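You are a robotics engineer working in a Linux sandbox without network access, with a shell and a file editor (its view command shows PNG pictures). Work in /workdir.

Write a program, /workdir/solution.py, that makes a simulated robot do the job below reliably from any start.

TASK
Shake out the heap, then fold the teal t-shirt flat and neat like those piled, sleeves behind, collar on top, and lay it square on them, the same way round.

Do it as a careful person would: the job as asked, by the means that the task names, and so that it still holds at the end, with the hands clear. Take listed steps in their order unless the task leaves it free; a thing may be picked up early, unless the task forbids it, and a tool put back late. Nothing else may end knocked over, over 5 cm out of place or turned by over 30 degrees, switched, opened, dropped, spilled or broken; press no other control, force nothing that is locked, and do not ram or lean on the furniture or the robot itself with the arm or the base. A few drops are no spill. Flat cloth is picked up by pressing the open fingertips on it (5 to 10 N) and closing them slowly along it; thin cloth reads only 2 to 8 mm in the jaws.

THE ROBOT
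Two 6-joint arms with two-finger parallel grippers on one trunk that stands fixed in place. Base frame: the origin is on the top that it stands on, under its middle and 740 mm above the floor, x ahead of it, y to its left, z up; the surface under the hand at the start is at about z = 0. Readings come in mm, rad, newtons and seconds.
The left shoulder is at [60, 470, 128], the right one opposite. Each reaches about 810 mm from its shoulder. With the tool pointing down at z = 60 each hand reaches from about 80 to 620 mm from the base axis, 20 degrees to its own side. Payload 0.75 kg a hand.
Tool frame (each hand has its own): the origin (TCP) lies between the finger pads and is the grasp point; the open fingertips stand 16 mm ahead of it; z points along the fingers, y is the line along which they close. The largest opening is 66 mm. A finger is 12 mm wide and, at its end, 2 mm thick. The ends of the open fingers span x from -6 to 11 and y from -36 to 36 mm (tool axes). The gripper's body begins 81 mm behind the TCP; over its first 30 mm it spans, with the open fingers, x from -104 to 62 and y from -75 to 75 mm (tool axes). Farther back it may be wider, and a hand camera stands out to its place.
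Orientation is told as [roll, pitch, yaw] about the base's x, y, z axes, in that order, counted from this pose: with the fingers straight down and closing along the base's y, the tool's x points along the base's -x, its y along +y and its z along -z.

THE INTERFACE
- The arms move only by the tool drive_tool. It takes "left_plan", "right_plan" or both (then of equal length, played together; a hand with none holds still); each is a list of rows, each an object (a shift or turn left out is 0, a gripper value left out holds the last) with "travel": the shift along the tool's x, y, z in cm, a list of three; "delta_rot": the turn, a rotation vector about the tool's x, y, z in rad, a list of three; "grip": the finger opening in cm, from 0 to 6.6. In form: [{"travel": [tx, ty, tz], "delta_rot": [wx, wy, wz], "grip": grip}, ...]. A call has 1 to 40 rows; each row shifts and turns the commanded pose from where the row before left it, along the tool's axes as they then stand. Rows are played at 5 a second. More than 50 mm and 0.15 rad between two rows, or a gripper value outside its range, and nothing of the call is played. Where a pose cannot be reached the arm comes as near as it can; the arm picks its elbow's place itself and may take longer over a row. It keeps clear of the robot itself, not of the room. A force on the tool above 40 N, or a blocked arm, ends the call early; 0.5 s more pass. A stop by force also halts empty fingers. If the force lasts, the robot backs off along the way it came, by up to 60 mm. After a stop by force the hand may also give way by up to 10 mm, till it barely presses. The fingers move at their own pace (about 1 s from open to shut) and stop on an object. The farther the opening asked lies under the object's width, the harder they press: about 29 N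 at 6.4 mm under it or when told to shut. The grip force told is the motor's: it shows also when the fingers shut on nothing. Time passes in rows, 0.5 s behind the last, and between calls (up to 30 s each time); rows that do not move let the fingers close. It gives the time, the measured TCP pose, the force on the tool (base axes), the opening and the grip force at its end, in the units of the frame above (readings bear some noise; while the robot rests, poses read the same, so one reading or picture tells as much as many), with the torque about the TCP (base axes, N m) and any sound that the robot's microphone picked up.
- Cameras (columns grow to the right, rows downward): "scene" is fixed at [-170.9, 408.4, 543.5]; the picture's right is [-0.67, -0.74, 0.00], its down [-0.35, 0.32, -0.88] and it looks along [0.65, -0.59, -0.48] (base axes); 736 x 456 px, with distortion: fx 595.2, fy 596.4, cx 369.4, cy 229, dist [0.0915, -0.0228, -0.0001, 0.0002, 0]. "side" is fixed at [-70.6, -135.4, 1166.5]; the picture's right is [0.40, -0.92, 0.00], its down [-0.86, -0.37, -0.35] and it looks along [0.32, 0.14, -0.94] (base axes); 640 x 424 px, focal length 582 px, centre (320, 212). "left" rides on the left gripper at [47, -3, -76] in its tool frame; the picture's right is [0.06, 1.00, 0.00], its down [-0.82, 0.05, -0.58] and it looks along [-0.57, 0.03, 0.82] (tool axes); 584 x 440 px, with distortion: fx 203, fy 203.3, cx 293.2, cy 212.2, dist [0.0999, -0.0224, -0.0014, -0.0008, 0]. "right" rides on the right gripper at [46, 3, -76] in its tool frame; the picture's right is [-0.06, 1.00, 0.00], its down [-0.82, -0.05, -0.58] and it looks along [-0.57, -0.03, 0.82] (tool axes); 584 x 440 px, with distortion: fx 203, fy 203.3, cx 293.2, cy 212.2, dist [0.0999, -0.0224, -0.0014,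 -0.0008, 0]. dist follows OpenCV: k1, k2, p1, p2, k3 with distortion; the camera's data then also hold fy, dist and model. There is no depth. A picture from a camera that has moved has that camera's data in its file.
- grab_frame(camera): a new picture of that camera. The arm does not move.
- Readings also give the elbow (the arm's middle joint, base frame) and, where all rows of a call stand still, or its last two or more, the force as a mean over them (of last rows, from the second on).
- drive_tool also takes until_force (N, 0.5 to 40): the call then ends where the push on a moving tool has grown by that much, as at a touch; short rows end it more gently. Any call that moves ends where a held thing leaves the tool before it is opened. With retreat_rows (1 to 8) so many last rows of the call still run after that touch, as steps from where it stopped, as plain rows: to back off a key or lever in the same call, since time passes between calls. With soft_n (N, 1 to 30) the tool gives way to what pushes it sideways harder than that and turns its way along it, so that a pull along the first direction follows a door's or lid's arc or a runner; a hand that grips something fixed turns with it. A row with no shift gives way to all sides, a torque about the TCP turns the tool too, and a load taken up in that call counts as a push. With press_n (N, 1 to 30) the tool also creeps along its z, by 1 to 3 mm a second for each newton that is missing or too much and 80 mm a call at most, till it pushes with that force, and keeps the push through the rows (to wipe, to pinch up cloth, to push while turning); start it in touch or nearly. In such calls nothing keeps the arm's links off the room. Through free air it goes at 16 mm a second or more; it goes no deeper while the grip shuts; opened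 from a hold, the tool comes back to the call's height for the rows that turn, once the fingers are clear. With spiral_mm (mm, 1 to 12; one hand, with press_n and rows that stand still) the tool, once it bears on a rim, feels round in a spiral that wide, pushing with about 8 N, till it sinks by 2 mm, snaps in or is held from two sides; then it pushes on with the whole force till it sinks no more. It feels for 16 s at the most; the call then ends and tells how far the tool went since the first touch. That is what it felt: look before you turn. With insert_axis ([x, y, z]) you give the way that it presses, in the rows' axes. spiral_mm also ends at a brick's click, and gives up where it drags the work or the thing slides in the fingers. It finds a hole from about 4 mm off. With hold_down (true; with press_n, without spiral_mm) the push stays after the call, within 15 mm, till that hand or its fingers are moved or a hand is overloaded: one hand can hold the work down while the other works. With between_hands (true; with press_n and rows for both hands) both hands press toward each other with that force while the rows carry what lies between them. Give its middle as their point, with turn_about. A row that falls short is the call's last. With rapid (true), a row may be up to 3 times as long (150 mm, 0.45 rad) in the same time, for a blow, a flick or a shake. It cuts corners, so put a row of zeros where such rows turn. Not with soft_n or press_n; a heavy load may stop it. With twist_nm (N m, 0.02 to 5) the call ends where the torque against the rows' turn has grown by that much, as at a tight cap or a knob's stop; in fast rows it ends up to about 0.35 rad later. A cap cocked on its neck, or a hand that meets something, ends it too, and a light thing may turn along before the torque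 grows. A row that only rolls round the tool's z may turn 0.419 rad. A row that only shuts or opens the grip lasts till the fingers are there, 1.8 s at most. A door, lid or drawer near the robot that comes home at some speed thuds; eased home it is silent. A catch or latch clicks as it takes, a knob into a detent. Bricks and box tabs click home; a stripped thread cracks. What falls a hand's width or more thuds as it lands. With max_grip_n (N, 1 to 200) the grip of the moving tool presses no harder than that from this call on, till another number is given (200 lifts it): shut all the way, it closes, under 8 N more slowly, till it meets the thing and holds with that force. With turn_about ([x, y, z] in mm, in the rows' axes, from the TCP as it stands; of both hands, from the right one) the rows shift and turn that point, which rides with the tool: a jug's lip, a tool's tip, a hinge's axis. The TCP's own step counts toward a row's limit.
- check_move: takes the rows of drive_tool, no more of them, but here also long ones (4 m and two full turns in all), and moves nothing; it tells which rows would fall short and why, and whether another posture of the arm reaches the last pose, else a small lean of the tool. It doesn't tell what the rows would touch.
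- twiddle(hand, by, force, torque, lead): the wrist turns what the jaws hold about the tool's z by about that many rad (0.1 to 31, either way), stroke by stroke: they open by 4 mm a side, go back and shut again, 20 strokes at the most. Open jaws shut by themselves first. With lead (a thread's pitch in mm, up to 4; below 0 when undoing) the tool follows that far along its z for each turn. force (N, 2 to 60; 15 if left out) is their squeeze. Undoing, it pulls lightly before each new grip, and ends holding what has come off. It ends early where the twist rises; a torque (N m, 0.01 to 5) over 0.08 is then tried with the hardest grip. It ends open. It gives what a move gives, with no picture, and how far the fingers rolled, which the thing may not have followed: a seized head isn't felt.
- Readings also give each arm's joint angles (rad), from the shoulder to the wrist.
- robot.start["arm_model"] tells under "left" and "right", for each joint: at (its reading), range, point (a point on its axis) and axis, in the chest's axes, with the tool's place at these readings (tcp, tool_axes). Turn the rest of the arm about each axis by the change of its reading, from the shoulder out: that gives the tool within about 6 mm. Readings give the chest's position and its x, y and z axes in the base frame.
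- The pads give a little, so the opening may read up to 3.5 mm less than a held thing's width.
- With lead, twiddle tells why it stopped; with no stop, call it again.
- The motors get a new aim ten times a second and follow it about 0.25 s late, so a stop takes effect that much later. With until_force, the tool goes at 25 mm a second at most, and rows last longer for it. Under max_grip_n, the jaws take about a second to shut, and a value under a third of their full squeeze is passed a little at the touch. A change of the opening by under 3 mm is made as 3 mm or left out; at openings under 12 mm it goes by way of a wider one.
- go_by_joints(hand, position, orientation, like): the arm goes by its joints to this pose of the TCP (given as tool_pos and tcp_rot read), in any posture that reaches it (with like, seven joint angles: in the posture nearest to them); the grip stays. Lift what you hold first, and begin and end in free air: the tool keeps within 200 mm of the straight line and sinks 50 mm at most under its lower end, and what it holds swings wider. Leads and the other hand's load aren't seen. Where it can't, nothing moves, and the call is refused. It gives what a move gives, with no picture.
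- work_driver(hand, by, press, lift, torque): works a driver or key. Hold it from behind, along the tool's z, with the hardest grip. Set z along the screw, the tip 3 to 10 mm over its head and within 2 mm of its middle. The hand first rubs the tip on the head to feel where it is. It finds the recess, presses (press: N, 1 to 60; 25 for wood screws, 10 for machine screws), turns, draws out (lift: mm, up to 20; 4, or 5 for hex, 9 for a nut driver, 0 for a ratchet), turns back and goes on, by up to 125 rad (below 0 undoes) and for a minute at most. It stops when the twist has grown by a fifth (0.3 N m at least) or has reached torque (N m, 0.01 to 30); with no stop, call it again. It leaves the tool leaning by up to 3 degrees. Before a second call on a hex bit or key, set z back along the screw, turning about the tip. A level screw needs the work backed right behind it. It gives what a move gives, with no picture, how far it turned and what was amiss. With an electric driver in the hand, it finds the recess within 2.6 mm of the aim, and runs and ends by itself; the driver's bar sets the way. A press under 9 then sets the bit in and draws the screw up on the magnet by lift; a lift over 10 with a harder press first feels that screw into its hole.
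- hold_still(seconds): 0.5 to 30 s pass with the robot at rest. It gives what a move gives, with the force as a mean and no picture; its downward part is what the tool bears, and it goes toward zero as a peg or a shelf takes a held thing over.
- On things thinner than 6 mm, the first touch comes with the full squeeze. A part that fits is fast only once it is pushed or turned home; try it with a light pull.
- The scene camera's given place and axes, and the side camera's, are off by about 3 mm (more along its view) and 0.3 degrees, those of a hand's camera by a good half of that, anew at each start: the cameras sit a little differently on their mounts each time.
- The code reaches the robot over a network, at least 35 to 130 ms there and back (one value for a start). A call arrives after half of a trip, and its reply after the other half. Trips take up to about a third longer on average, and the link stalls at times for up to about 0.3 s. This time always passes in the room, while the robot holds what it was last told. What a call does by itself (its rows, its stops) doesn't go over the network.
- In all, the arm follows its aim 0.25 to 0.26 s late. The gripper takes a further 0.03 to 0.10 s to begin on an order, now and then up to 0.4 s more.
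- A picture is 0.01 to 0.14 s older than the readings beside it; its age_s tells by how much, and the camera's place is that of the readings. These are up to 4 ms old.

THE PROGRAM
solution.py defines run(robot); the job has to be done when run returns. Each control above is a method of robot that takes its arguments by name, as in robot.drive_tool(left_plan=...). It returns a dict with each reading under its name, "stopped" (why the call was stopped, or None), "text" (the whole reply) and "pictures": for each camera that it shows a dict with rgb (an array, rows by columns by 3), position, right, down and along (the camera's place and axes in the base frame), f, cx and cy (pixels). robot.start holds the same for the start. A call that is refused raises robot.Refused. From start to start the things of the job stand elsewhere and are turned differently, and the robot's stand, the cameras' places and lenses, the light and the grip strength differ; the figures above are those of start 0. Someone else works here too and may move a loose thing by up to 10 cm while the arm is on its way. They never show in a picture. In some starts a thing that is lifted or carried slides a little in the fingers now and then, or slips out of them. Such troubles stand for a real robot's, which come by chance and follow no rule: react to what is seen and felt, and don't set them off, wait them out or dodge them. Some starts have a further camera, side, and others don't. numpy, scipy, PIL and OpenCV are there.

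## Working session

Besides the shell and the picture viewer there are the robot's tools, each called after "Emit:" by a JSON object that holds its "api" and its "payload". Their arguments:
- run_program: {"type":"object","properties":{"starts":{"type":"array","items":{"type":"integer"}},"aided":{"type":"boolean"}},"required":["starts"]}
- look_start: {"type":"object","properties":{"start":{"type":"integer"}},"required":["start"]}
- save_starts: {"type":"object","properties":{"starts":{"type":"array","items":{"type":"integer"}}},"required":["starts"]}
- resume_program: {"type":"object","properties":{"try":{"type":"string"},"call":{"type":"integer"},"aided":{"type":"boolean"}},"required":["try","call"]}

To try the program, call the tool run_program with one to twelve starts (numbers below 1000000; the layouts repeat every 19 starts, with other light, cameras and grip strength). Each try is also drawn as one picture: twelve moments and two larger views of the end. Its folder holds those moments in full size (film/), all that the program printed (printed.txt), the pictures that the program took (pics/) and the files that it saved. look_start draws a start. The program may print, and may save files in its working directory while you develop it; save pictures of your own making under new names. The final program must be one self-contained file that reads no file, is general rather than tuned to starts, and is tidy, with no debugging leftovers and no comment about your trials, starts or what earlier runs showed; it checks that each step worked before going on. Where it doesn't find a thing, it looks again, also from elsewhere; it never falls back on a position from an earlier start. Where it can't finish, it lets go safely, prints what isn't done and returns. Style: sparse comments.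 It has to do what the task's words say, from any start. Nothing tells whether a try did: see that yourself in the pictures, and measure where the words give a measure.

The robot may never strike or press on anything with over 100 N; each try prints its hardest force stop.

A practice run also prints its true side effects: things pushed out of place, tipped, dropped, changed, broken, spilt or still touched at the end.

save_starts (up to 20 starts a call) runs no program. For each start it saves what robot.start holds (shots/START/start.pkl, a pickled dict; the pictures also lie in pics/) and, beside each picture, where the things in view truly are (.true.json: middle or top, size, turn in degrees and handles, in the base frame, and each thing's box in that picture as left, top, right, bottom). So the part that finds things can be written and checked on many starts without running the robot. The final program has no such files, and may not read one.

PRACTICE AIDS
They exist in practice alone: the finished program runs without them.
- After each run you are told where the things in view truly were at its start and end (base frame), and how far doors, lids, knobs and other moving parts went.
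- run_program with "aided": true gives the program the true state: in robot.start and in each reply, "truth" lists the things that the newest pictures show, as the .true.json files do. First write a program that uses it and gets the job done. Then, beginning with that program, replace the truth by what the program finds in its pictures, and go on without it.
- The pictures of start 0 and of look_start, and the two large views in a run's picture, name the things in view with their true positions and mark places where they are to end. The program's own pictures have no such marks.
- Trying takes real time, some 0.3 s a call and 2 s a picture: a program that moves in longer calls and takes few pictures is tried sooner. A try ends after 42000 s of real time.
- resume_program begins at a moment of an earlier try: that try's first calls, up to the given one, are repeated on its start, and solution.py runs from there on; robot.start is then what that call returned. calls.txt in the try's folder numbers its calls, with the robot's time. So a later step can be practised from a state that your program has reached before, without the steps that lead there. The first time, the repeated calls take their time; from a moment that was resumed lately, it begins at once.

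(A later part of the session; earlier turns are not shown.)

```bash
cd /workdir && cat mk.sh && wc -l src/*.py && cat src/motion.py
```

```text
cd /workdir; cat src/motion.py src/vision.py src/shapes.py src/job.py src/dbg.py ${1:+src/$1.py} > solution.py; python -c "import solution"
   67 src/dbg.py
   11 src/e10.py
   13 src/e11.py
   20 src/e2.py
   16 src/e3.py
   18 src/e4.py
   39 src/e5.py
    6 src/e6.py
   10 src/e7.py
   11 src/e8.py
   11 src/e9.py
  451 src/job.py
  289 src/motion.py
  147 src/shapes.py
  301 src/vision.py
 1410 total
import re

import cv2
import numpy as np
from scipy import ndimage
from scipy.optimize import least_squares
from scipy.spatial.transform import Rotation as Rot

FINGERS_DOWN = np.diag([-1.0, 1.0, -1.0])
TIP = 16.0
OPEN = 66.0
UPRIGHT = np.zeros(2)
# Balls that cover a hand: x, y, z from the fingertips in tool axes, and radius.
HAND_BALLS = np.array([[0, 0, -10, 10], [0, 0, -55, 24], [0, 0, -118, 36], [0, 52, -112, 24], [0, -52, -112, 24],
                       [-76, 0, -125, 32], [42, 0, -112, 20], [0, 0, -170, 36], [0, 0, -216, 34]], float)
MAST_BALLS = np.array([[0, 0, 15, 52], [0, 0, 70, 36]] + [[0, 0, z, 22] for z in range(110, 700, 30)], float)


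class Setback(Exception):
    """A step did not work."""


def norm(v):
    return float(np.linalg.norm(v))


def unit(v):
    return np.asarray(v, float) / max(norm(v), 1e-9)


def heading(angle):
    return np.array([np.cos(angle), np.sin(angle)])


def bearing(v):
    return float(np.arctan2(v[1], v[0]))


def wrap(angle):
    return (angle + np.pi) % (2 * np.pi) - np.pi


def perp(v):
    return np.array([-v[1], v[0]])


def at(xy, z):
    return np.array([xy[0], xy[1], z], float)


def turn(vector):
    return cv2.Rodrigues(np.asarray(vector, float))[0]


def turn_between(a, b):
    return Rot.from_matrix(a.T @ b).as_rotvec()


def tool_axes(yaw, lean):
    """Fingers down, turned by yaw, then swung toward the level vector lean by its length."""
    return turn([lean[1], -lean[0], 0.0]) @ turn([0.0, 0.0, yaw]) @ FINGERS_DOWN


def gap(a, b):
    return float((np.linalg.norm(a[:, None, :3] - b[:, :3], axis=-1) - a[:, None, 3] - b[:, 3]).min())


class Arm:
    """One arm's geometry, calibration and aim. Places are those of the fingertips."""

    def __init__(self, name, start):
        self.name = name
        model = start["arm_model"][name]
        points = np.array(model["point"])
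        self.shoulder = points[1] + start["chest position"]
        self.side = np.sign(self.shoulder[1])
        self.upper = norm(points[3] - points[1])
        self.fore = norm(points[5] - points[3])
        self.hand = norm(model["tcp"] - points[5]) + TIP
        self.fixed = np.r_[MAST_BALLS, [[*self.shoulder[:2], 35, 70], [*self.shoulder, 55]]]
        self.errors = np.zeros(9)
        self.mount = np.zeros(6)
        self.note(start)
        self.command = self.reading
        self.adopt(*self.reading)
        self.grip = self.opening if self.opening > 15 else 0.0

    def note(self, reply):
        axes = Rot.from_euler("xyz", reply[self.name + "_tcp_rot"]).as_matrix() @ FINGERS_DOWN
        self.reading = (reply[self.name + "_tool_pos"] + TIP * axes[:, 2], axes)
        self.opening = reply[self.name + "_opening"]
        self.force = np.array(reply[self.name + "_wrist_force"])

    def adopt(self, tip, axes):
        self.tip = tip
        self.lean = unit(axes[:2, 2]) * np.arccos(np.clip(-axes[2, 2], -1, 1))
        rest = tool_axes(0.0, self.lean).T @ axes
        middle = self.azimuth(tip)
        self.yaw = middle + wrap(np.arctan2(rest[0, 1], rest[0, 0]) - middle)

    def holds(self):
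        return self.grip == 0 and 0.7 < self.opening < 30

    def azimuth(self, place):
        return bearing(np.asarray(place)[:2] - self.shoulder[:2])

    def distance(self, place):
        return norm(np.asarray(place)[:2] - self.shoulder[:2])

    def elbow_and_wrist(self, tip, axes):
        d = tip - self.hand * axes[:, 2] - self.shoulder
        span = norm(d)
        bend = np.arccos(np.clip((self.upper**2 + span**2 - self.fore**2) / (2 * self.upper * span), -1, 1))
        rise = np.arctan2(norm(d[:2]), d[2]) - bend
        return self.shoulder + at(unit(d[:2]) * np.sin(rise), np.cos(rise)) * self.upper, self.shoulder + d

    def balls(self, tip, axes):
        elbow, wrist = self.elbow_and_wrist(tip, axes)
        forearm = np.c_[np.linspace(wrist, elbow, 7)[1:], np.full(6, 30.0)]
        return np.r_[np.c_[tip + HAND_BALLS[:, :3] @ axes.T, HAND_BALLS[:, 3]], forearm]

    def joints(self, tip, axes):
        elbow, wrist = self.elbow_and_wrist(tip, axes)
        across, along = at(perp(heading(self.azimuth(wrist))), 0.0), unit(wrist - elbow)
        return [(np.array([0.0, 0.0, 1.0]), self.shoulder), (across, self.shoulder), (across, elbow),
                (along, wrist), (unit(np.cross(along, axes[:, 2])), wrist), (axes[:, 2], wrist)]

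    def correction(self, joints, errors):
        """The rigid motion from where the hand is read to where it truly is."""
        rotation, shift = np.eye(3), errors[6:9].copy()
        for (axis, point), error in zip(joints, errors):
            step = turn(axis * error)
            shift += rotation @ (point - step @ point)
            rotation = rotation @ step
        return rotation, shift

    def true_tip(self):
        rotation, shift = self.correction(self.joints(*self.reading), self.errors)
        return rotation @ self.reading[0] + shift

    def strain(self, tip, axes):
        """Above zero where the pose is out of comfortable reach."""
        elbow, wrist = self.elbow_and_wrist(tip, axes)
        span = norm(wrist - self.shoulder)
        bend = np.arccos(np.clip(unit(wrist - elbow) @ axes[:, 2], -1, 1))
        return max((span - (self.upper + self.fore - 18)) / 100, bend - 2.05)

    def reach(self, height):
        """How far from the shoulder the fingertips get at that height, with the hand stretched out."""
        return np.sqrt((self.upper + self.fore + self.hand - 30)**2 - (height - self.shoulder[2])**2)

    def axes_for(self, tip, yaw, lean):
        """The tool's axes, leaning further from the shoulder where tip is otherwise out of reach."""
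        if self.strain(tip, tool_axes(yaw, lean)) <= 0:
            return tool_axes(yaw, lean)
        out = heading(self.azimuth(tip))
        straight = out * np.arctan2(self.distance(tip), self.shoulder[2] - tip[2])
        low, high = 0.0, 1.0
        for _ in range(10):
            mid = (low + high) / 2
            axes = tool_axes(yaw, lean + mid * (straight - lean))
            low, high = (mid, high) if self.strain(tip, axes) > 0 else (low, mid)
        return tool_axes(yaw, lean + high * (straight - lean))

    def command_for(self, tip, yaw, lean):
        axes = self.axes_for(tip, yaw, lean)
        rotation, shift = self.correction(self.joints(tip, axes), self.errors)
        return rotation.T @ (tip - shift), rotation.T @ axes

    def yaw_closing(self, direction, place, prefer=0.0):
        """The yaw that closes the fingers along direction, nearest to the wrist's middle plus prefer."""
        middle = self.azimuth(place) + prefer
        return middle + wrap(2 * (bearing(direction) - np.pi / 2 - middle)) / 2

    def route(self, tip, **end):
        """Steps to tip that swerve round the mast and the arm's own base."""
        count = max(1, int(norm(tip - self.tip) / 90))
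        steps = []
        for t in np.arange(1, count + 1) / count:
            place = self.tip + t * (tip - self.tip)
            for centre in (np.zeros(2), self.shoulder[:2]):
                first, last = (min(200.0, norm(p[:2] - centre)) for p in (self.tip, tip))
                radius = min(200.0, first + 300 * t, last + 300 * (1 - t))
                place[:2] = centre + unit(place[:2] - centre) * max(radius, norm(place[:2] - centre))
            steps.append({"tip": place, **{k: getattr(self, k) + t * (v - getattr(self, k)) for k, v in end.items()}})
        return steps

    def leg(self, step, count):
        """Rows from the present aim to that of step, the poses on the way, and the state after them."""
        tip, yaw = np.asarray(step.get("tip", self.tip), float), step.get("yaw", self.yaw)
        lean, grip = np.asarray(step.get("lean", self.lean), float), step.get("grip", self.grip)
        last_tip, last_axes = self.command
        first_tip, first_axes = self.command_for(self.tip, self.yaw, self.lean)
        lag, twist = last_tip - first_tip, turn_between(first_axes, last_axes)
        rows, poses = [], []
        for t in np.arange(1, count + 1) / count:
            place, axes = self.command_for(self.tip + t * (tip - self.tip), self.yaw + t * (yaw - self.yaw),
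                                           self.lean + t * (lean - self.lean))
            place, axes = place + (1 - t) * lag, axes @ turn((1 - t) * twist)
            travel = place - last_tip - TIP * (axes[:, 2] - last_axes[:, 2])
            rows.append({"travel": (last_axes.T @ travel / 10).tolist(),
                         "delta_rot": turn_between(last_axes, axes).tolist(),
                         "grip": float(np.clip(grip, 0, OPEN)) / 10})
            poses.append((place, axes))
            last_tip, last_axes = place, axes
        return rows, poses, (tip, yaw, lean, grip, (last_tip, last_axes))

    def state(self):
        return self.tip, self.yaw, self.lean, self.grip, self.command

    def restore(self, state):
        self.tip, self.yaw, self.lean, self.grip, self.command = state


class Mover:
    def __init__(self, robot):
        self.robot = robot
        self.arms = (Arm("left", robot.start), Arm("right", robot.start))
        self.reply = robot.start

    def clearance(self, poses):
        """The least gap between the arms at these poses, and from them to the rest of the robot."""
        balls = [arm.balls(*pose) for arm, pose in poses.items()]
        gaps = [gap(b, arm.fixed) for b, arm in zip(balls, poses)]
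        return min(gaps + [gap(*balls)] if len(balls) == 2 else gaps)

    def rows_for(self, paths, speed, rapid):
        most_travel, most_turn = (148.0, 0.44) if rapid else (49.5, 0.148)
        plans, aims = {arm: [] for arm in paths}, []
        least = min(0.0, self.clearance({arm: arm.command for arm in self.arms}) - 3)
        for k in range(max(map(len, paths.values()))):
            steps = {arm: path[k] if k < len(path) else {} for arm, path in paths.items()}
            count = 1
            for arm, step in steps.items():
                way = norm(step.get("tip", arm.tip) - arm.tip)
                count = max(count, step.get("rows", 1), int(np.ceil(5 * way / step.get("speed", speed))))
            while True:
                legs = {arm: arm.leg(step, count) for arm, step in steps.items()}
                excess = max(max(norm(row["delta_rot"]) / most_turn, 10 * norm(row["travel"]) / most_travel)
                             for leg in legs.values() for row in leg[0])
                if excess <= 1:
                    break
                if count > 120:
                    raise Setback("no smooth way for the arm")
                count = max(count + 1, int(count * min(excess, 3)))
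            for i in range(count):
                if self.clearance({arm: legs[arm][1][i] if arm in legs else arm.command for arm in self.arms}) < least:
                    raise Setback("an arm would touch the robot")
            for arm, (rows, _, state) in legs.items():
                plans[arm] += rows
                arm.restore(state)
            aims += [(k, {arm: dict(zip(("tip", "yaw", "lean", "grip"), arm.state())) for arm in paths})] * count
        return plans, aims

    def go(self, paths, speed=240.0, **options):
        """Play paths together. A path is a list of steps: dicts of tip, yaw, lean, grip, rows and speed."""
        before = [arm.state() for arm in self.arms]
        try:
            plans, aims = self.rows_for(paths, speed, options.get("rapid"))
        except Setback:
            for arm, state in zip(self.arms, before):
                arm.restore(state)
            raise
        size = int(np.ceil(len(aims) / np.ceil(len(aims) / 40)))
        for first in range(0, len(aims), size):
            self.reply = self.robot.drive_tool(
                **{arm.name + "_plan": rows[first:first + size] for arm, rows in plans.items()}, **options)
            for arm in self.arms:
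                arm.note(self.reply)
            why = self.reply["stopped"]
            if not why:
                continue
            row = re.search(r"row (\d+)", why)
            k, aim = aims[min(first + (int(row[1]) - 1 if row else 0), len(aims) - 1)]
            for arm in paths:
                arm.command, arm.grip = arm.reading, aim[arm]["grip"]
                arm.adopt(arm.true_tip(), arm.reading[1])
            # Cloth that only settles in the jaws stops a move too.
            if "left the tool" in why and all(arm.holds() for arm in paths if arm.grip == 0):
                return self.go({arm: [aim[arm]] + path[k + 1:] for arm, path in paths.items()}, speed, **options)
            raise Setback(why.split(";")[0])

    def settle(self, arms):
        """In free air, take what the hands are off their aims as a fault of the commands."""
        for arm in arms:
            error = arm.true_tip() - arm.tip
            error[2] -= np.clip(error[2], -25, 14)
            turned = norm(turn_between(arm.command[1], arm.reading[1])) > 0.15
            arm.command = (arm.command[0] + error, arm.reading[1] if turned else arm.command[1])
```

```bash
cd /workdir && cat src/vision.py
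```

```text
CELL = 2.0
MAP_X, MAP_Y = np.meshgrid(np.arange(800, -440, -CELL), np.arange(760, -760, -CELL), indexing="ij")
MAP_XY = np.stack([MAP_X, MAP_Y], -1)


def cells(points):
    """Map column and row of places on the table."""
    points = np.asarray(points, float)
    return np.stack([MAP_Y[0, 0] - points[..., 1], MAP_X[0, 0] - points[..., 0]], -1) / CELL


def places(pixels):
    pixels = np.asarray(pixels, float)
    return np.stack([MAP_X[0, 0] - CELL * pixels[..., 1], MAP_Y[0, 0] - CELL * pixels[..., 0]], -1)


def sample(field, points):
    u, v = np.moveaxis(cells(points), -1, 0)
    return ndimage.map_coordinates(field, [np.ravel(v), np.ravel(u)], output=float, order=1,
                                   mode="nearest").reshape(np.shape(u))


def morph(mask, operation, radius):
    size = 2 * int(round(radius / CELL)) + 1
    disc = cv2.getStructuringElement(cv2.MORPH_ELLIPSE, (size, size))
    return cv2.morphologyEx(mask.astype(np.uint8), operation, disc) > 0


def area(mask):
    return float(mask.sum()) * CELL**2


def patches(mask, least):
    """The connected parts of mask that have at least that area, largest first."""
    labels, _ = ndimage.label(mask)
    sizes = np.bincount(labels.ravel())[1:] * CELL**2
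    return [labels == k + 1 for k in np.argsort(-sizes) if sizes[k] >= least]


def hull(points):
    mask = np.zeros(MAP_X.shape, np.uint8)
    cv2.fillConvexPoly(mask, cv2.convexHull(np.round(cells(points)).astype(np.int32)), 1)
    return mask > 0


def depth_inside(mask):
    """The distance to mask's edge, below zero outside."""
    inside, outside = (cv2.distanceTransform(m.astype(np.uint8), cv2.DIST_L2, 0) for m in (mask, ~mask))
    return np.where(mask, inside - 0.5, 0.5 - outside) * CELL


def near(centre, radius):
    return np.hypot(MAP_X - centre[0], MAP_Y - centre[1]) < radius


def is_teal(rgb):
    r, g, b = np.moveaxis(rgb.astype(np.float32), -1, 0)
    return (g - r > 0.09 * (g + r) + 4) & (b > 0.4 * g) & (b < 1.4 * g)


def warmth(rgb):
    r, g, b = np.moveaxis(rgb.astype(np.float32), -1, 0)
    return (r - b) * (r >= g)


class View:
    """A picture with its camera's pose."""

    def __init__(self, picture):
        self.rgb = np.ascontiguousarray(picture["rgb"])
        self.position = np.array(picture["position"], float)
        self.axes = np.array([picture["right"], picture["down"], picture["along"]], float).T
        self.focal = np.array([picture["f"], picture.get("fy", picture["f"])], float)
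        self.centre = np.array([picture["cx"], picture["cy"]], float)
        self.dist = picture.get("dist", [0.0] * 5)
        warm = warmth(self.rgb)
        self.wood_warmth = float(np.percentile(np.r_[warm[warm > 35], 100], 80))

    def moved(self, rotation, shift, mount=np.zeros(6)):
        view = object.__new__(View)
        view.__dict__.update(self.__dict__)
        view.position = rotation @ (self.position + self.axes @ mount[3:]) + shift
        view.axes = rotation @ self.axes @ turn(mount[:3])
        return view

    def remounted(self, mount):
        return self.moved(np.eye(3), 0.0, mount)

    def project(self, points):
        d = (np.asarray(points, float) - self.position) @ self.axes
        depth = np.maximum(d[..., 2], 1e-3)
        x, y = d[..., 0] / depth, d[..., 1] / depth
        k1, k2, p1, p2, k3 = self.dist
        behind = x * x + y * y > 3.0
        r2 = np.minimum(x * x + y * y, 3.0)
        gain = 1 + r2 * (k1 + r2 * (k2 + r2 * k3))
        pixels = np.stack([x * gain + 2 * p1 * x * y + p2 * (r2 + 2 * x * x),
                           y * gain + 2 * p2 * x * y + p1 * (r2 + 2 * y * y)], -1) * self.focal + self.centre
        pixels[behind] = -99.0
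        return pixels

    def plan(self, height=0.0, most_slant=1.6):
        """The picture laid on the map, true for things at that height. Black where unseen."""
        within = near(self.position, most_slant * (self.position[2] - height))
        pixels = np.full(MAP_XY.shape, -99, np.float32)
        pixels[within] = self.project(np.pad(MAP_XY[within], ((0, 0), (0, 1)), constant_values=height))
        inside = ((pixels > 1) & (pixels < np.array(self.rgb.shape[1::-1]) - 2)).all(-1)
        return cv2.remap(self.rgb, pixels, None, cv2.INTER_LINEAR) * inside[..., None]

    def cast(self, points, height):
        """Where points appear on the plan for that height."""
        rays = np.asarray(points, float) - self.position
        return self.position[:2] + rays[..., :2] * (height - self.position[2]) / rays[..., 2:]

    def is_wood(self, plan, share=0.45):
        return warmth(plan) > share * self.wood_warmth


def grain(view, most_slant=1.6):
    """The fine pattern of the table top on the map, and where it is seen."""
    plan = view.plan(0.0, most_slant)
    wood = morph(view.is_wood(plan), cv2.MORPH_CLOSE, 10)
    weight = (morph(wood, cv2.MORPH_ERODE, 5) & ~morph(is_teal(plan), cv2.MORPH_DILATE, 12)).astype(np.float32)
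    light = np.log(cv2.cvtColor(plan, cv2.COLOR_RGB2GRAY).astype(np.float32) + 5) * weight
    fine, coarse = (cv2.GaussianBlur(light, (0, 0), s) / (cv2.GaussianBlur(weight, (0, 0), s) + 1e-3) for s in (0.8, 5))
    return (fine - coarse) * weight, weight


def grain_matches(reference, view, search, half=22):
    """Pixels of view and the places on the table that they show."""
    pattern, seen = grain(view)
    usable = np.minimum(*(cv2.blur(m, (2 * half + 1,) * 2) for m in (seen, reference[1]))) > 0.75
    edge = half + search
    here, there = [], []
    for v, u in np.argwhere(usable[edge:-edge:14, edge:-edge:14]) * 14 + edge:
        score = cv2.matchTemplate(reference[0][v - edge:v + edge + 1, u - edge:u + edge + 1],
                                  pattern[v - half:v + half + 1, u - half:u + half + 1], cv2.TM_CCOEFF_NORMED)
        j, i = np.unravel_index(score.argmax(), score.shape)
        if score[j, i] < 0.45 or min(i, j) == 0 or max(i, j) == 2 * search:
            continue
        s = score[j - 1:j + 2, i - 1:i + 2].astype(float)
        mixed = (s[0, 2] + s[2, 0] - s[0, 0] - s[2, 2]) / 4
        sharpness = np.array([[2 * s[1, 1] - s[1, 0] - s[1, 2], mixed], [mixed, 2 * s[1, 1] - s[0, 1] - s[2, 1]]])
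        if np.linalg.eigvalsh(sharpness)[0] > 0.002:
            fraction = np.linalg.solve(sharpness, [(s[1, 2] - s[1, 0]) / 2, (s[2, 1] - s[0, 1]) / 2])
            here.append([u, v])
            there.append([u + i - search, v + j - search] + np.clip(fraction, -1, 1))
    if len(here) < 12:
        return None
    here, there = (np.pad(places(p), ((0, 0), (0, 1))) for p in (here, there))
    return view.project(here), there


def register(reference, view, searches=(22, 8, 4), spread=(0.08, 20.0)):
    """The change of view's pose that lays its table pattern on the reference, with the matches."""
    mount, scale = np.zeros(6), np.repeat(spread, 3)
    for search in searches:
        found = grain_matches(reference, view.remounted(mount), search)
        if found is None:
            return None
        pixels, points = found
        for tolerance in (8, 3, 1.5) if search > 4 else (1,):
            mount = least_squares(lambda x: np.r_[(view.remounted(x).project(points) - pixels).ravel(), x / scale],
                                  mount, loss="cauchy", f_scale=tolerance, x_scale=scale).x
    good = np.linalg.norm(view.remounted(mount).project(points) - pixels, axis=1) < 2.0
    if good.sum() < 12 or good.mean() < 0.6:
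        return None
    return mount, pixels[good], points[good]


def hand_view(arm, view, joints, errors, mount):
    return view.moved(*arm.correction(joints, errors), mount)


def fit_arm(arm, samples):
    """Joint offsets and camera mount from pictures matched to the table."""
    spread = np.array([0.015, 0.008, 0.008, 0.05, 0.05, 0.05, 6, 6, 3, 0.004, 0.004, 0.004, 1.5, 1.5, 1.5])

    def misfit(x):
        parts = [(hand_view(arm, view, joints, x[:9], x[9:]).project(points) - pixels).ravel() / np.sqrt(len(pixels) / 6)
                 for view, joints, pixels, points in samples]
        return np.concatenate(parts + [x / spread])

    x = least_squares(misfit, np.r_[arm.errors, arm.mount], x_scale=spread, loss="soft_l1").x
    arm.errors, arm.mount = x[:9], x[9:]


class Sight:
    """What several views together show at one height: cloth is what one sees teal and none sees as table."""

    def __init__(self, views, height, pile=None):
        self.views = views
        teal, self.wood, self.white = (np.zeros(MAP_X.shape, bool) for _ in range(3))
        self.seen = near((0, 0), 60)
        for view in views:
            plan = view.plan(height, 1.3)
            clear = ~morph(hull(view.cast(pile.corners(), height)), cv2.MORPH_DILATE, 5) if pile else True
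            green = is_teal(plan)
            print_ = prints(plan, green)
            teal |= (green | print_) & clear
            self.white |= print_ & clear
            self.wood |= morph(view.is_wood(plan) & ~print_, cv2.MORPH_OPEN, 2)
            self.seen |= green | (plan.max(-1) > 75)
        self.seen |= self.wood
        self.teal = morph(ndimage.binary_fill_holes(teal & ~self.wood), cv2.MORPH_OPEN, 4)
        self.cloth = (patches(self.teal, 5000) or [np.zeros_like(teal)])[0]
        self.points = MAP_XY[self.cloth]
        self.depth = depth_inside(self.cloth)


def prints(plan, teal):
    """Where a plan shows the flower print: white petals on the cloth and what they enclose."""
    bright = plan.min(-1) > 2.2 * np.median(np.r_[plan[teal].min(-1), 30]) + 15
    found = np.zeros_like(teal)
    labels, _ = ndimage.label(ndimage.binary_fill_holes(morph(teal, cv2.MORPH_CLOSE, 2)) & ~teal)
    for k, box in enumerate(ndimage.find_objects(labels)):
        hole = labels[box] == k + 1
        if 200 < area(hole) < 12000 and bright[box][hole].mean() > 0.45:
            found[box] |= hole
    return found


class Eyes:
    """The cameras. Hand pictures are tied to one another by the grain of the table."""

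    POSES = [(300, 260, 230, -0.9, -0.1, 0.2), (250, 170, 190, -2.0, 0.1, 0.2), (330, 160, 210, -2.3, -0.1, -0.25),
             (150, 190, 190, -1.2, -0.25, 0.1), (200, 160, 200, 0.0, -0.3, -0.3), (300, 230, 340, -0.6, 0.25, -0.1),
             (140, 300, 280, -1.9, -0.2, -0.3), (360, 400, 300, 0.0, 0.2, 0.0)]

    def __init__(self, mover):
        self.mover = mover
        self.overhead = ["side"] if "side" in mover.reply["pictures"] else []
        self.atlas = None

    def grab(self, camera):
        return View(self.mover.robot.grab_frame(camera=camera)["pictures"][camera])

    def extend(self, view):
        pattern, seen = grain(view, 1.2)
        self.atlas = np.where(self.atlas[1] > 0, self.atlas[0], pattern), np.maximum(self.atlas[1], seen)

    def calibrate(self):
        """Measure how far each hand truly lies from its readings. Returns the views taken."""
        arms = self.mover.arms
        self.mover.go({arm: arm.route(at(arm.shoulder + [210, 30 * arm.side, 0], 300), yaw=0.3 * arm.side,
                                      lean=UPRIGHT, grip=OPEN) for arm in arms})
        fixed = [self.grab(camera) for camera in self.overhead + ["scene"]]
        self.atlas = grain(fixed[0], 2.5)
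        shots = {arm: [] for arm in arms}
        for x, y, z, yaw, *lean in self.POSES:
            self.mover.go({arm: [dict(tip=np.array([x, y * arm.side, z]), yaw=yaw * arm.side,
                                      lean=np.multiply(lean, [1, arm.side])), {}] for arm in arms})
            for arm in arms:
                shots[arm].append((self.grab(arm.name), arm.joints(*arm.reading)))
        for _ in range(2):
            views = []
            for arm in arms:
                samples = []
                for view, joints in shots[arm]:
                    guess = hand_view(arm, view, joints, arm.errors, arm.mount)
                    found = register(self.atlas, guess)
                    if found:
                        samples.append((view, joints, *found[1:]))
                        views.append(guess.remounted(found[0]))
                fit_arm(arm, samples)
            for view in views:
                self.extend(view)
        return fixed + (views or [hand_view(arm, *shot, arm.errors, arm.mount) for arm in arms for shot in shots[arm]])

    def from_hand(self, arm):
        view = hand_view(arm, self.grab(arm.name), arm.joints(*arm.reading), arm.errors, arm.mount)
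        found = register(self.atlas, view, (8, 4), (0.01, 3.0))
        if found:
            view = view.remounted(found[0])
            self.extend(view)
        return view

    def glance(self, arms):
        return [self.from_hand(arm) for arm in arms] + [self.grab(camera) for camera in self.overhead]

    def perch(self, arm, centre, height, back, swing):
        """Steps to a pose from which the hand's camera looks down on centre."""
        angle = arm.azimuth(centre) + swing * arm.side
        radius = np.clip(arm.distance(centre) - back, 190, 430)
        place = arm.shoulder[:2] + radius * heading(angle)
        place = unit(place) * max(norm(place), 210)
        tilt = np.arctan2(norm(centre - place) + 47, height + 92) - 0.15
        yaw = arm.azimuth(place) + wrap(bearing(centre - place) - arm.azimuth(place))
        rise = [dict(tip=at(arm.tip, 130))] if arm.tip[2] < 125 else []
        return rise, dict(tip=at(place, height), yaw=yaw, lean=unit(centre - place) * min(tilt, 0.6), grip=OPEN)

    def look(self, centre, arms=None, height=360.0, back=200.0, swing=0.0):
        arms = arms or self.mover.arms
        poses = {arm: self.perch(arm, np.asarray(centre, float), height, back, swing) for arm in arms}
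        if any(rise for rise, _ in poses.values()):
            self.mover.go({arm: rise for arm, (rise, _) in poses.items() if rise})
        self.mover.go({arm: arm.route(**pose) + [{}] for arm, (_, pose) in poses.items()})
        self.mover.settle(arms)
        return self.glance(arms)
```

```bash
cd /workdir && cat src/shapes.py src/dbg.py
```

```text
# Half of the spread shirt's outline: distance from the hem, distance from the middle line.
HALF_SHIRT = np.array([(0, 0), (2, 157), (253, 159), (254, 196), (330, 237), (388, 158), (416, 100), (434, 51), (423, 0)])
SHIRT_LENGTH = 434.0
BODY_HALF = 158.0


def trace(corners, step=12.0):
    return np.concatenate([np.linspace(a, b, int(norm(b - a) / step) + 1, endpoint=False)
                           for a, b in zip(corners[:-1], corners[1:])])


SHIRT_OUTLINE = trace(np.r_[HALF_SHIRT, HALF_SHIRT[-2::-1] * [1, -1]].astype(float))


def grid(along, across, count=(8, 12)):
    return np.stack(np.meshgrid(np.linspace(*along, count[0]), np.linspace(*across, count[1])), -1).reshape(-1, 2)


class Frame:
    """Axes on the table. For the shirt they start at the hem's middle and point to the collar and to the left."""

    def __init__(self, origin, angle):
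        self.origin, self.angle = np.asarray(origin, float), float(angle)
        self.along = heading(angle)
        self.across = perp(self.along)

    def place(self, coords):
        return self.origin + np.asarray(coords, float) @ np.array([self.along, self.across])

    def coords(self, points):
        return (points - self.origin) @ np.array([self.along, self.across]).T


def fit_outline(depth, outline, guesses):
    """The frame that lays outline best on the edge of a shape, and its cost."""
    fits = [least_squares(lambda x: sample(depth, Frame(x[:2], x[2]).place(outline)), [*guess.origin, guess.angle],
                          loss="cauchy", f_scale=5, x_scale=(1, 1, 0.005), max_nfev=40)
            for guess in guesses]
    best = min(fits, key=lambda fit: fit.cost)
    return Frame(best.x[:2], wrap(best.x[2])), best.cost / len(outline)


def extreme(points, direction, band=4.0):
    reach = points @ unit(direction)
    return points[reach > reach.max() - band].mean(0)


def borders(coords, low, high):
    """The median right and left border of a shape between two distances along its frame."""
    rows = [coords[(coords[:, 0] >= s) & (coords[:, 0] < s + 6), 1] for s in np.arange(low, high, 6)]
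    ends = [(row.min(), row.max()) for row in rows if len(row)]
    if not ends:
        raise Setback("the cloth is not where it should be")
    return np.median(ends, axis=0)


def sharp_corners(sight, chord=36.0, widest=2.45):
    """The convex corners of the cloth's outline, each with the direction into the cloth."""
    contour = max(cv2.findContours(sight.cloth.astype(np.uint8), cv2.RETR_EXTERNAL, cv2.CHAIN_APPROX_NONE)[0], key=len)
    line = ndimage.gaussian_filter1d(places(contour[:, 0]), 1.5, axis=0, mode="wrap")
    span = int(chord / CELL / 1.1)
    a, b = (np.roll(line, shift, 0) - line for shift in (span, -span))
    a, b = (v / np.maximum(np.linalg.norm(v, axis=1, keepdims=True), 1e-6) for v in (a, b))
    angle = np.where(sample(sight.depth, line + 12 * (a + b)) > 0, np.arccos(np.clip((a * b).sum(1), -1, 1)), np.pi)
    peaks = (angle < widest) & (angle == ndimage.minimum_filter1d(angle, 2 * span + 1, mode="wrap"))
    return [(line[k], unit(a[k] + b[k])) for k in np.flatnonzero(peaks)]


def hem_likeness(sight, a, b):
    """How much the outline from corner a to corner b is like the hem, with the body lying to its left."""
    half = norm(b - a) / 2
    frame = Frame((a + b) / 2, bearing(perp(b - a)))

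    def covered(along, across):
        return (sample(sight.depth, frame.place(grid(along, across))) > 0).mean()

    edge = covered((16, 40), (25 - half, half - 25)) * (1 - covered((-45, -20), (-half, half)))
    flanks = [(0.5 + 0.5 * covered((30, 130), (s * (half - 50), s * (half - 22))))
              * (1 - 0.5 * covered((0, 130), (s * (half + 22), s * (half + 45)))) for s in (1, -1)]
    return edge * np.sqrt(np.prod(flanks)) - max(295 - 2 * half, 2 * half - 322, 0) / 150


class Pile(Frame):
    """The pile: its axes start at its middle and point from the collars to the fold."""

    def __init__(self, origin, angle, length=222.0, width=180.0, height=42.0):
        super().__init__(origin, angle)
        self.length, self.width, self.height = length, width, height
        self.flower = self.place((45, 0))

    def corners(self):
        return np.array([at(self.place((s * self.length / 2, v * self.width / 2)), z)
                         for s in (1, -1) for v in (1, -1) for z in (0, self.height)])

    def footprint(self):
        return hull(self.corners()[:, :2])


def flowers(view, height):
    """The middles of the whole flower prints that view shows, taken to lie at that height."""
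    plan = view.plan(height, 2.5)
    return [MAP_XY[patch].mean(0) for patch in patches(prints(plan, is_teal(plan)), 2200)]


def locate_flower(views, guess, radius=70.0):
    """The point nearest to the lines of sight to the flower at about guess, or None if no view shows it."""
    matrix, target, seen = np.diag([0, 0, 2e-3]), np.array([0, 0, 2e-3 * guess[2]]), False
    for view in views:
        for place in flowers(view, guess[2]):
            if norm(place - guess[:2]) < radius:
                ray = unit(at(place, guess[2]) - view.position)
                across = np.eye(3) - np.outer(ray, ray)
                matrix, target, seen = matrix + across, target + across @ view.position, True
    return np.linalg.solve(matrix, target) if seen else None


def fit_pile(views, flower):
    """The pile under that flower, and how ill its outline fits."""
    sight = Sight(views, 0.7 * flower[2])
    depth = depth_inside(sight.teal & near(flower, 200))
    outline = trace(np.array([(-105, 90), (111, 90), (111, -90), (-105, -90), (-105, 90)], float))
    guesses = [Frame(flower[:2] - 45 * heading(angle), angle) for angle in np.arange(0, 2 * np.pi, np.pi / 12)]
    guesses.sort(key=lambda guess: np.minimum(abs(sample(depth, guess.place(outline))), 20).mean())
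    frame, cost = fit_outline(depth, outline, guesses[:1])
    coords = frame.coords(MAP_XY[depth > 0])
    coords = coords[(abs(coords) < (135, 110)).all(1)]
    right, left = borders(coords, -80, 80)
    front, back = borders(coords[:, ::-1], -66, 66)
    front = min(front, *(borders(coords[:, ::-1], v - 9, v + 9)[0] for v in (-52, 52)))
    pile = Pile(frame.place(((front + back) / 2, (left + right) / 2)), frame.angle, back - front, left - right, flower[2])
    pile.flower = flower[:2]
    return pile, cost


def table_top(views):
    """The table on the map: the hull of what most views show as wood around the robot."""
    votes = np.zeros(MAP_X.shape)
    for view in views:
        plan = view.plan(0.0, 1.5)
        votes += 1.5 * view.is_wood(plan, 0.62) - (~view.is_wood(plan) & ~is_teal(plan) & (plan.max(-1) > 60))
    wood = morph(morph(votes > 0, cv2.MORPH_CLOSE, 6), cv2.MORPH_OPEN, 16)
    parts = [part for part in patches(wood, 10000) if area(part & near((80, 0), 300)) > 5000]
    if not parts:
        raise Setback("the table is not seen")
    return hull(MAP_XY[np.any(parts, axis=0)])


import time, pickle, traceback, functools
T0=time.time();N=[0]
np.set_printoptions(precision=1,suppress=True,linewidth=250)
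def log(*a):
    with open('log.txt','a') as f: print(*a,file=f)
def _fmt(x):
    if isinstance(x,Pile): return f'Pile({x.origin},{np.degrees(x.angle):.1f},{x.length:.0f}x{x.width:.0f}x{x.height:.0f},fl {x.flower})'
    if isinstance(x,Frame): return f'Frame({x.origin},{np.degrees(x.angle):.1f})'
    if isinstance(x,Arm): return x.name
    if isinstance(x,dict): return '{'+', '.join(f'{_fmt(k)}:{_fmt(v)}' for k,v in x.items())+'}'
    if isinstance(x,(list,tuple)): return '['+', '.join(_fmt(v) for v in x[:4])+']' if not(len(x) and isinstance(x[0],View)) else f'{len(x)} views'
    if isinstance(x,float): return f'{x:.2f}'
    return str(x) if not isinstance(x,Sight) else f'Sight({area(x.cloth):.0f},white {area(x.white&x.cloth):.0f})'
def _pack(views): return [dict(v.__dict__,rgb=cv2.imencode('.jpg',v.rgb[...,::-1],[1,97,cv2.IMWRITE_JPEG_SAMPLING_FACTOR,cv2.IMWRITE_JPEG_SAMPLING_FACTOR_444])[1]) for v in views]
def dump(tag,views,job,**k):
    N[0]+=1;log('  dump',N[0],tag,'calls',CALLS[0])
    pickle.dump(dict(views=_pack(views),pile=job.pile and job.pile.__dict__,station=job.station and job.station.__dict__,**k),open(f'{N[0]:02d}_{tag}.pkl','wb'))
def save_state(job):
    pickle.dump(dict(arms=[(a.errors,a.mount) for a in job.arms],atlas=[x.astype(np.float16) for x in job.eyes.atlas],table=job.table>0,pile=job.pile.__dict__,station=job.station.__dict__),open('state.pkl','wb'))
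def _wrap(cls,name,after=None):
    f=getattr(cls,name)
    @functools.wraps(f)
    def g(self,*a,**k):
        log(f'> {name} call {CALLS[0]}',_fmt(a)[:230])
        try: r=f(self,*a,**k)
        except Setback as e:
            if not getattr(e,'said',0): log('  SETBACK',name,e);e.said=1
            raise
        if r is not None: log(f'< {name}',_fmt(r)[:230])
        if after: after(self,r)
        return r
    setattr(cls,name,g)
def _surveyed(j,r):
    log('pile',_fmt(j.pile),'station',_fmt(j.station),*[(np.degrees(a.errors[:6]),a.errors[6:]) for a in j.arms]);dump('survey',j.sight.views,j,height=4.);save_state(j)
_wrap(Job,'survey',_surveyed)
_wrap(Job,'observe',lambda j,r:dump('look',r.views,j,height=r.height))
_wrap(Job,'view_closely',lambda j,r:dump('close',r,j,height=30.))
for _n in 'spread pull_out lay_from find_hem lay_flat change_hands shirt_frame fold_over fold_sides fold_half stack recover pinch'.split(): _wrap(Job,_n)
_si=Sight.__init__
def _si2(self,views,height,pile=None): _si(self,views,height,pile);self.height=height
Sight.__init__=_si2
_reg=register
def register(*a,**k):
    r=_reg(*a,**k);REG.append(f'{len(r[1])}({norm(r[0][:3])*1000:.0f},{norm(r[0][3:]):.1f})' if r else '-');return r
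REG=[];CALLS=[0]
class Spy:
    def __init__(s,r): s.r=r;s.start=r.start;s.Refused=r.Refused;s.job=None
    def grab_frame(s,**k): CALLS[0]+=1;return s.r.grab_frame(**k)
    def __getattr__(s,n): return getattr(s.r,n)
    def drive_tool(s,**k): CALLS[0]+=1;return s.r.drive_tool(**k)
_go=Mover.go
def _go2(self,paths,*a,**k):
    if REG: log('  reg',*REG);REG.clear()
    try: return _go(self,paths,*a,**k)
    finally:
        r=self.reply
        log(f"  go {CALLS[0]} t{r['time']:.0f} real {time.time()-T0:.0f} {(r['stopped'] or '')[:90]}",*[f"| {a.name[0]} {a.tip.round()} e {(a.true_tip()-a.tip).round()} F {a.force.round()} o {a.opening}" for a in paths])
Mover.go=_go2
def print(*a,file=None,_p=print):
    if file: _p(*a,file=file)
    else: _p(*a);log('PRINT',*a)
_run=run
def run(robot):
    try: (globals().get('experiment') or _run)(Spy(robot))
    except Exception: log(traceback.format_exc());raise
```

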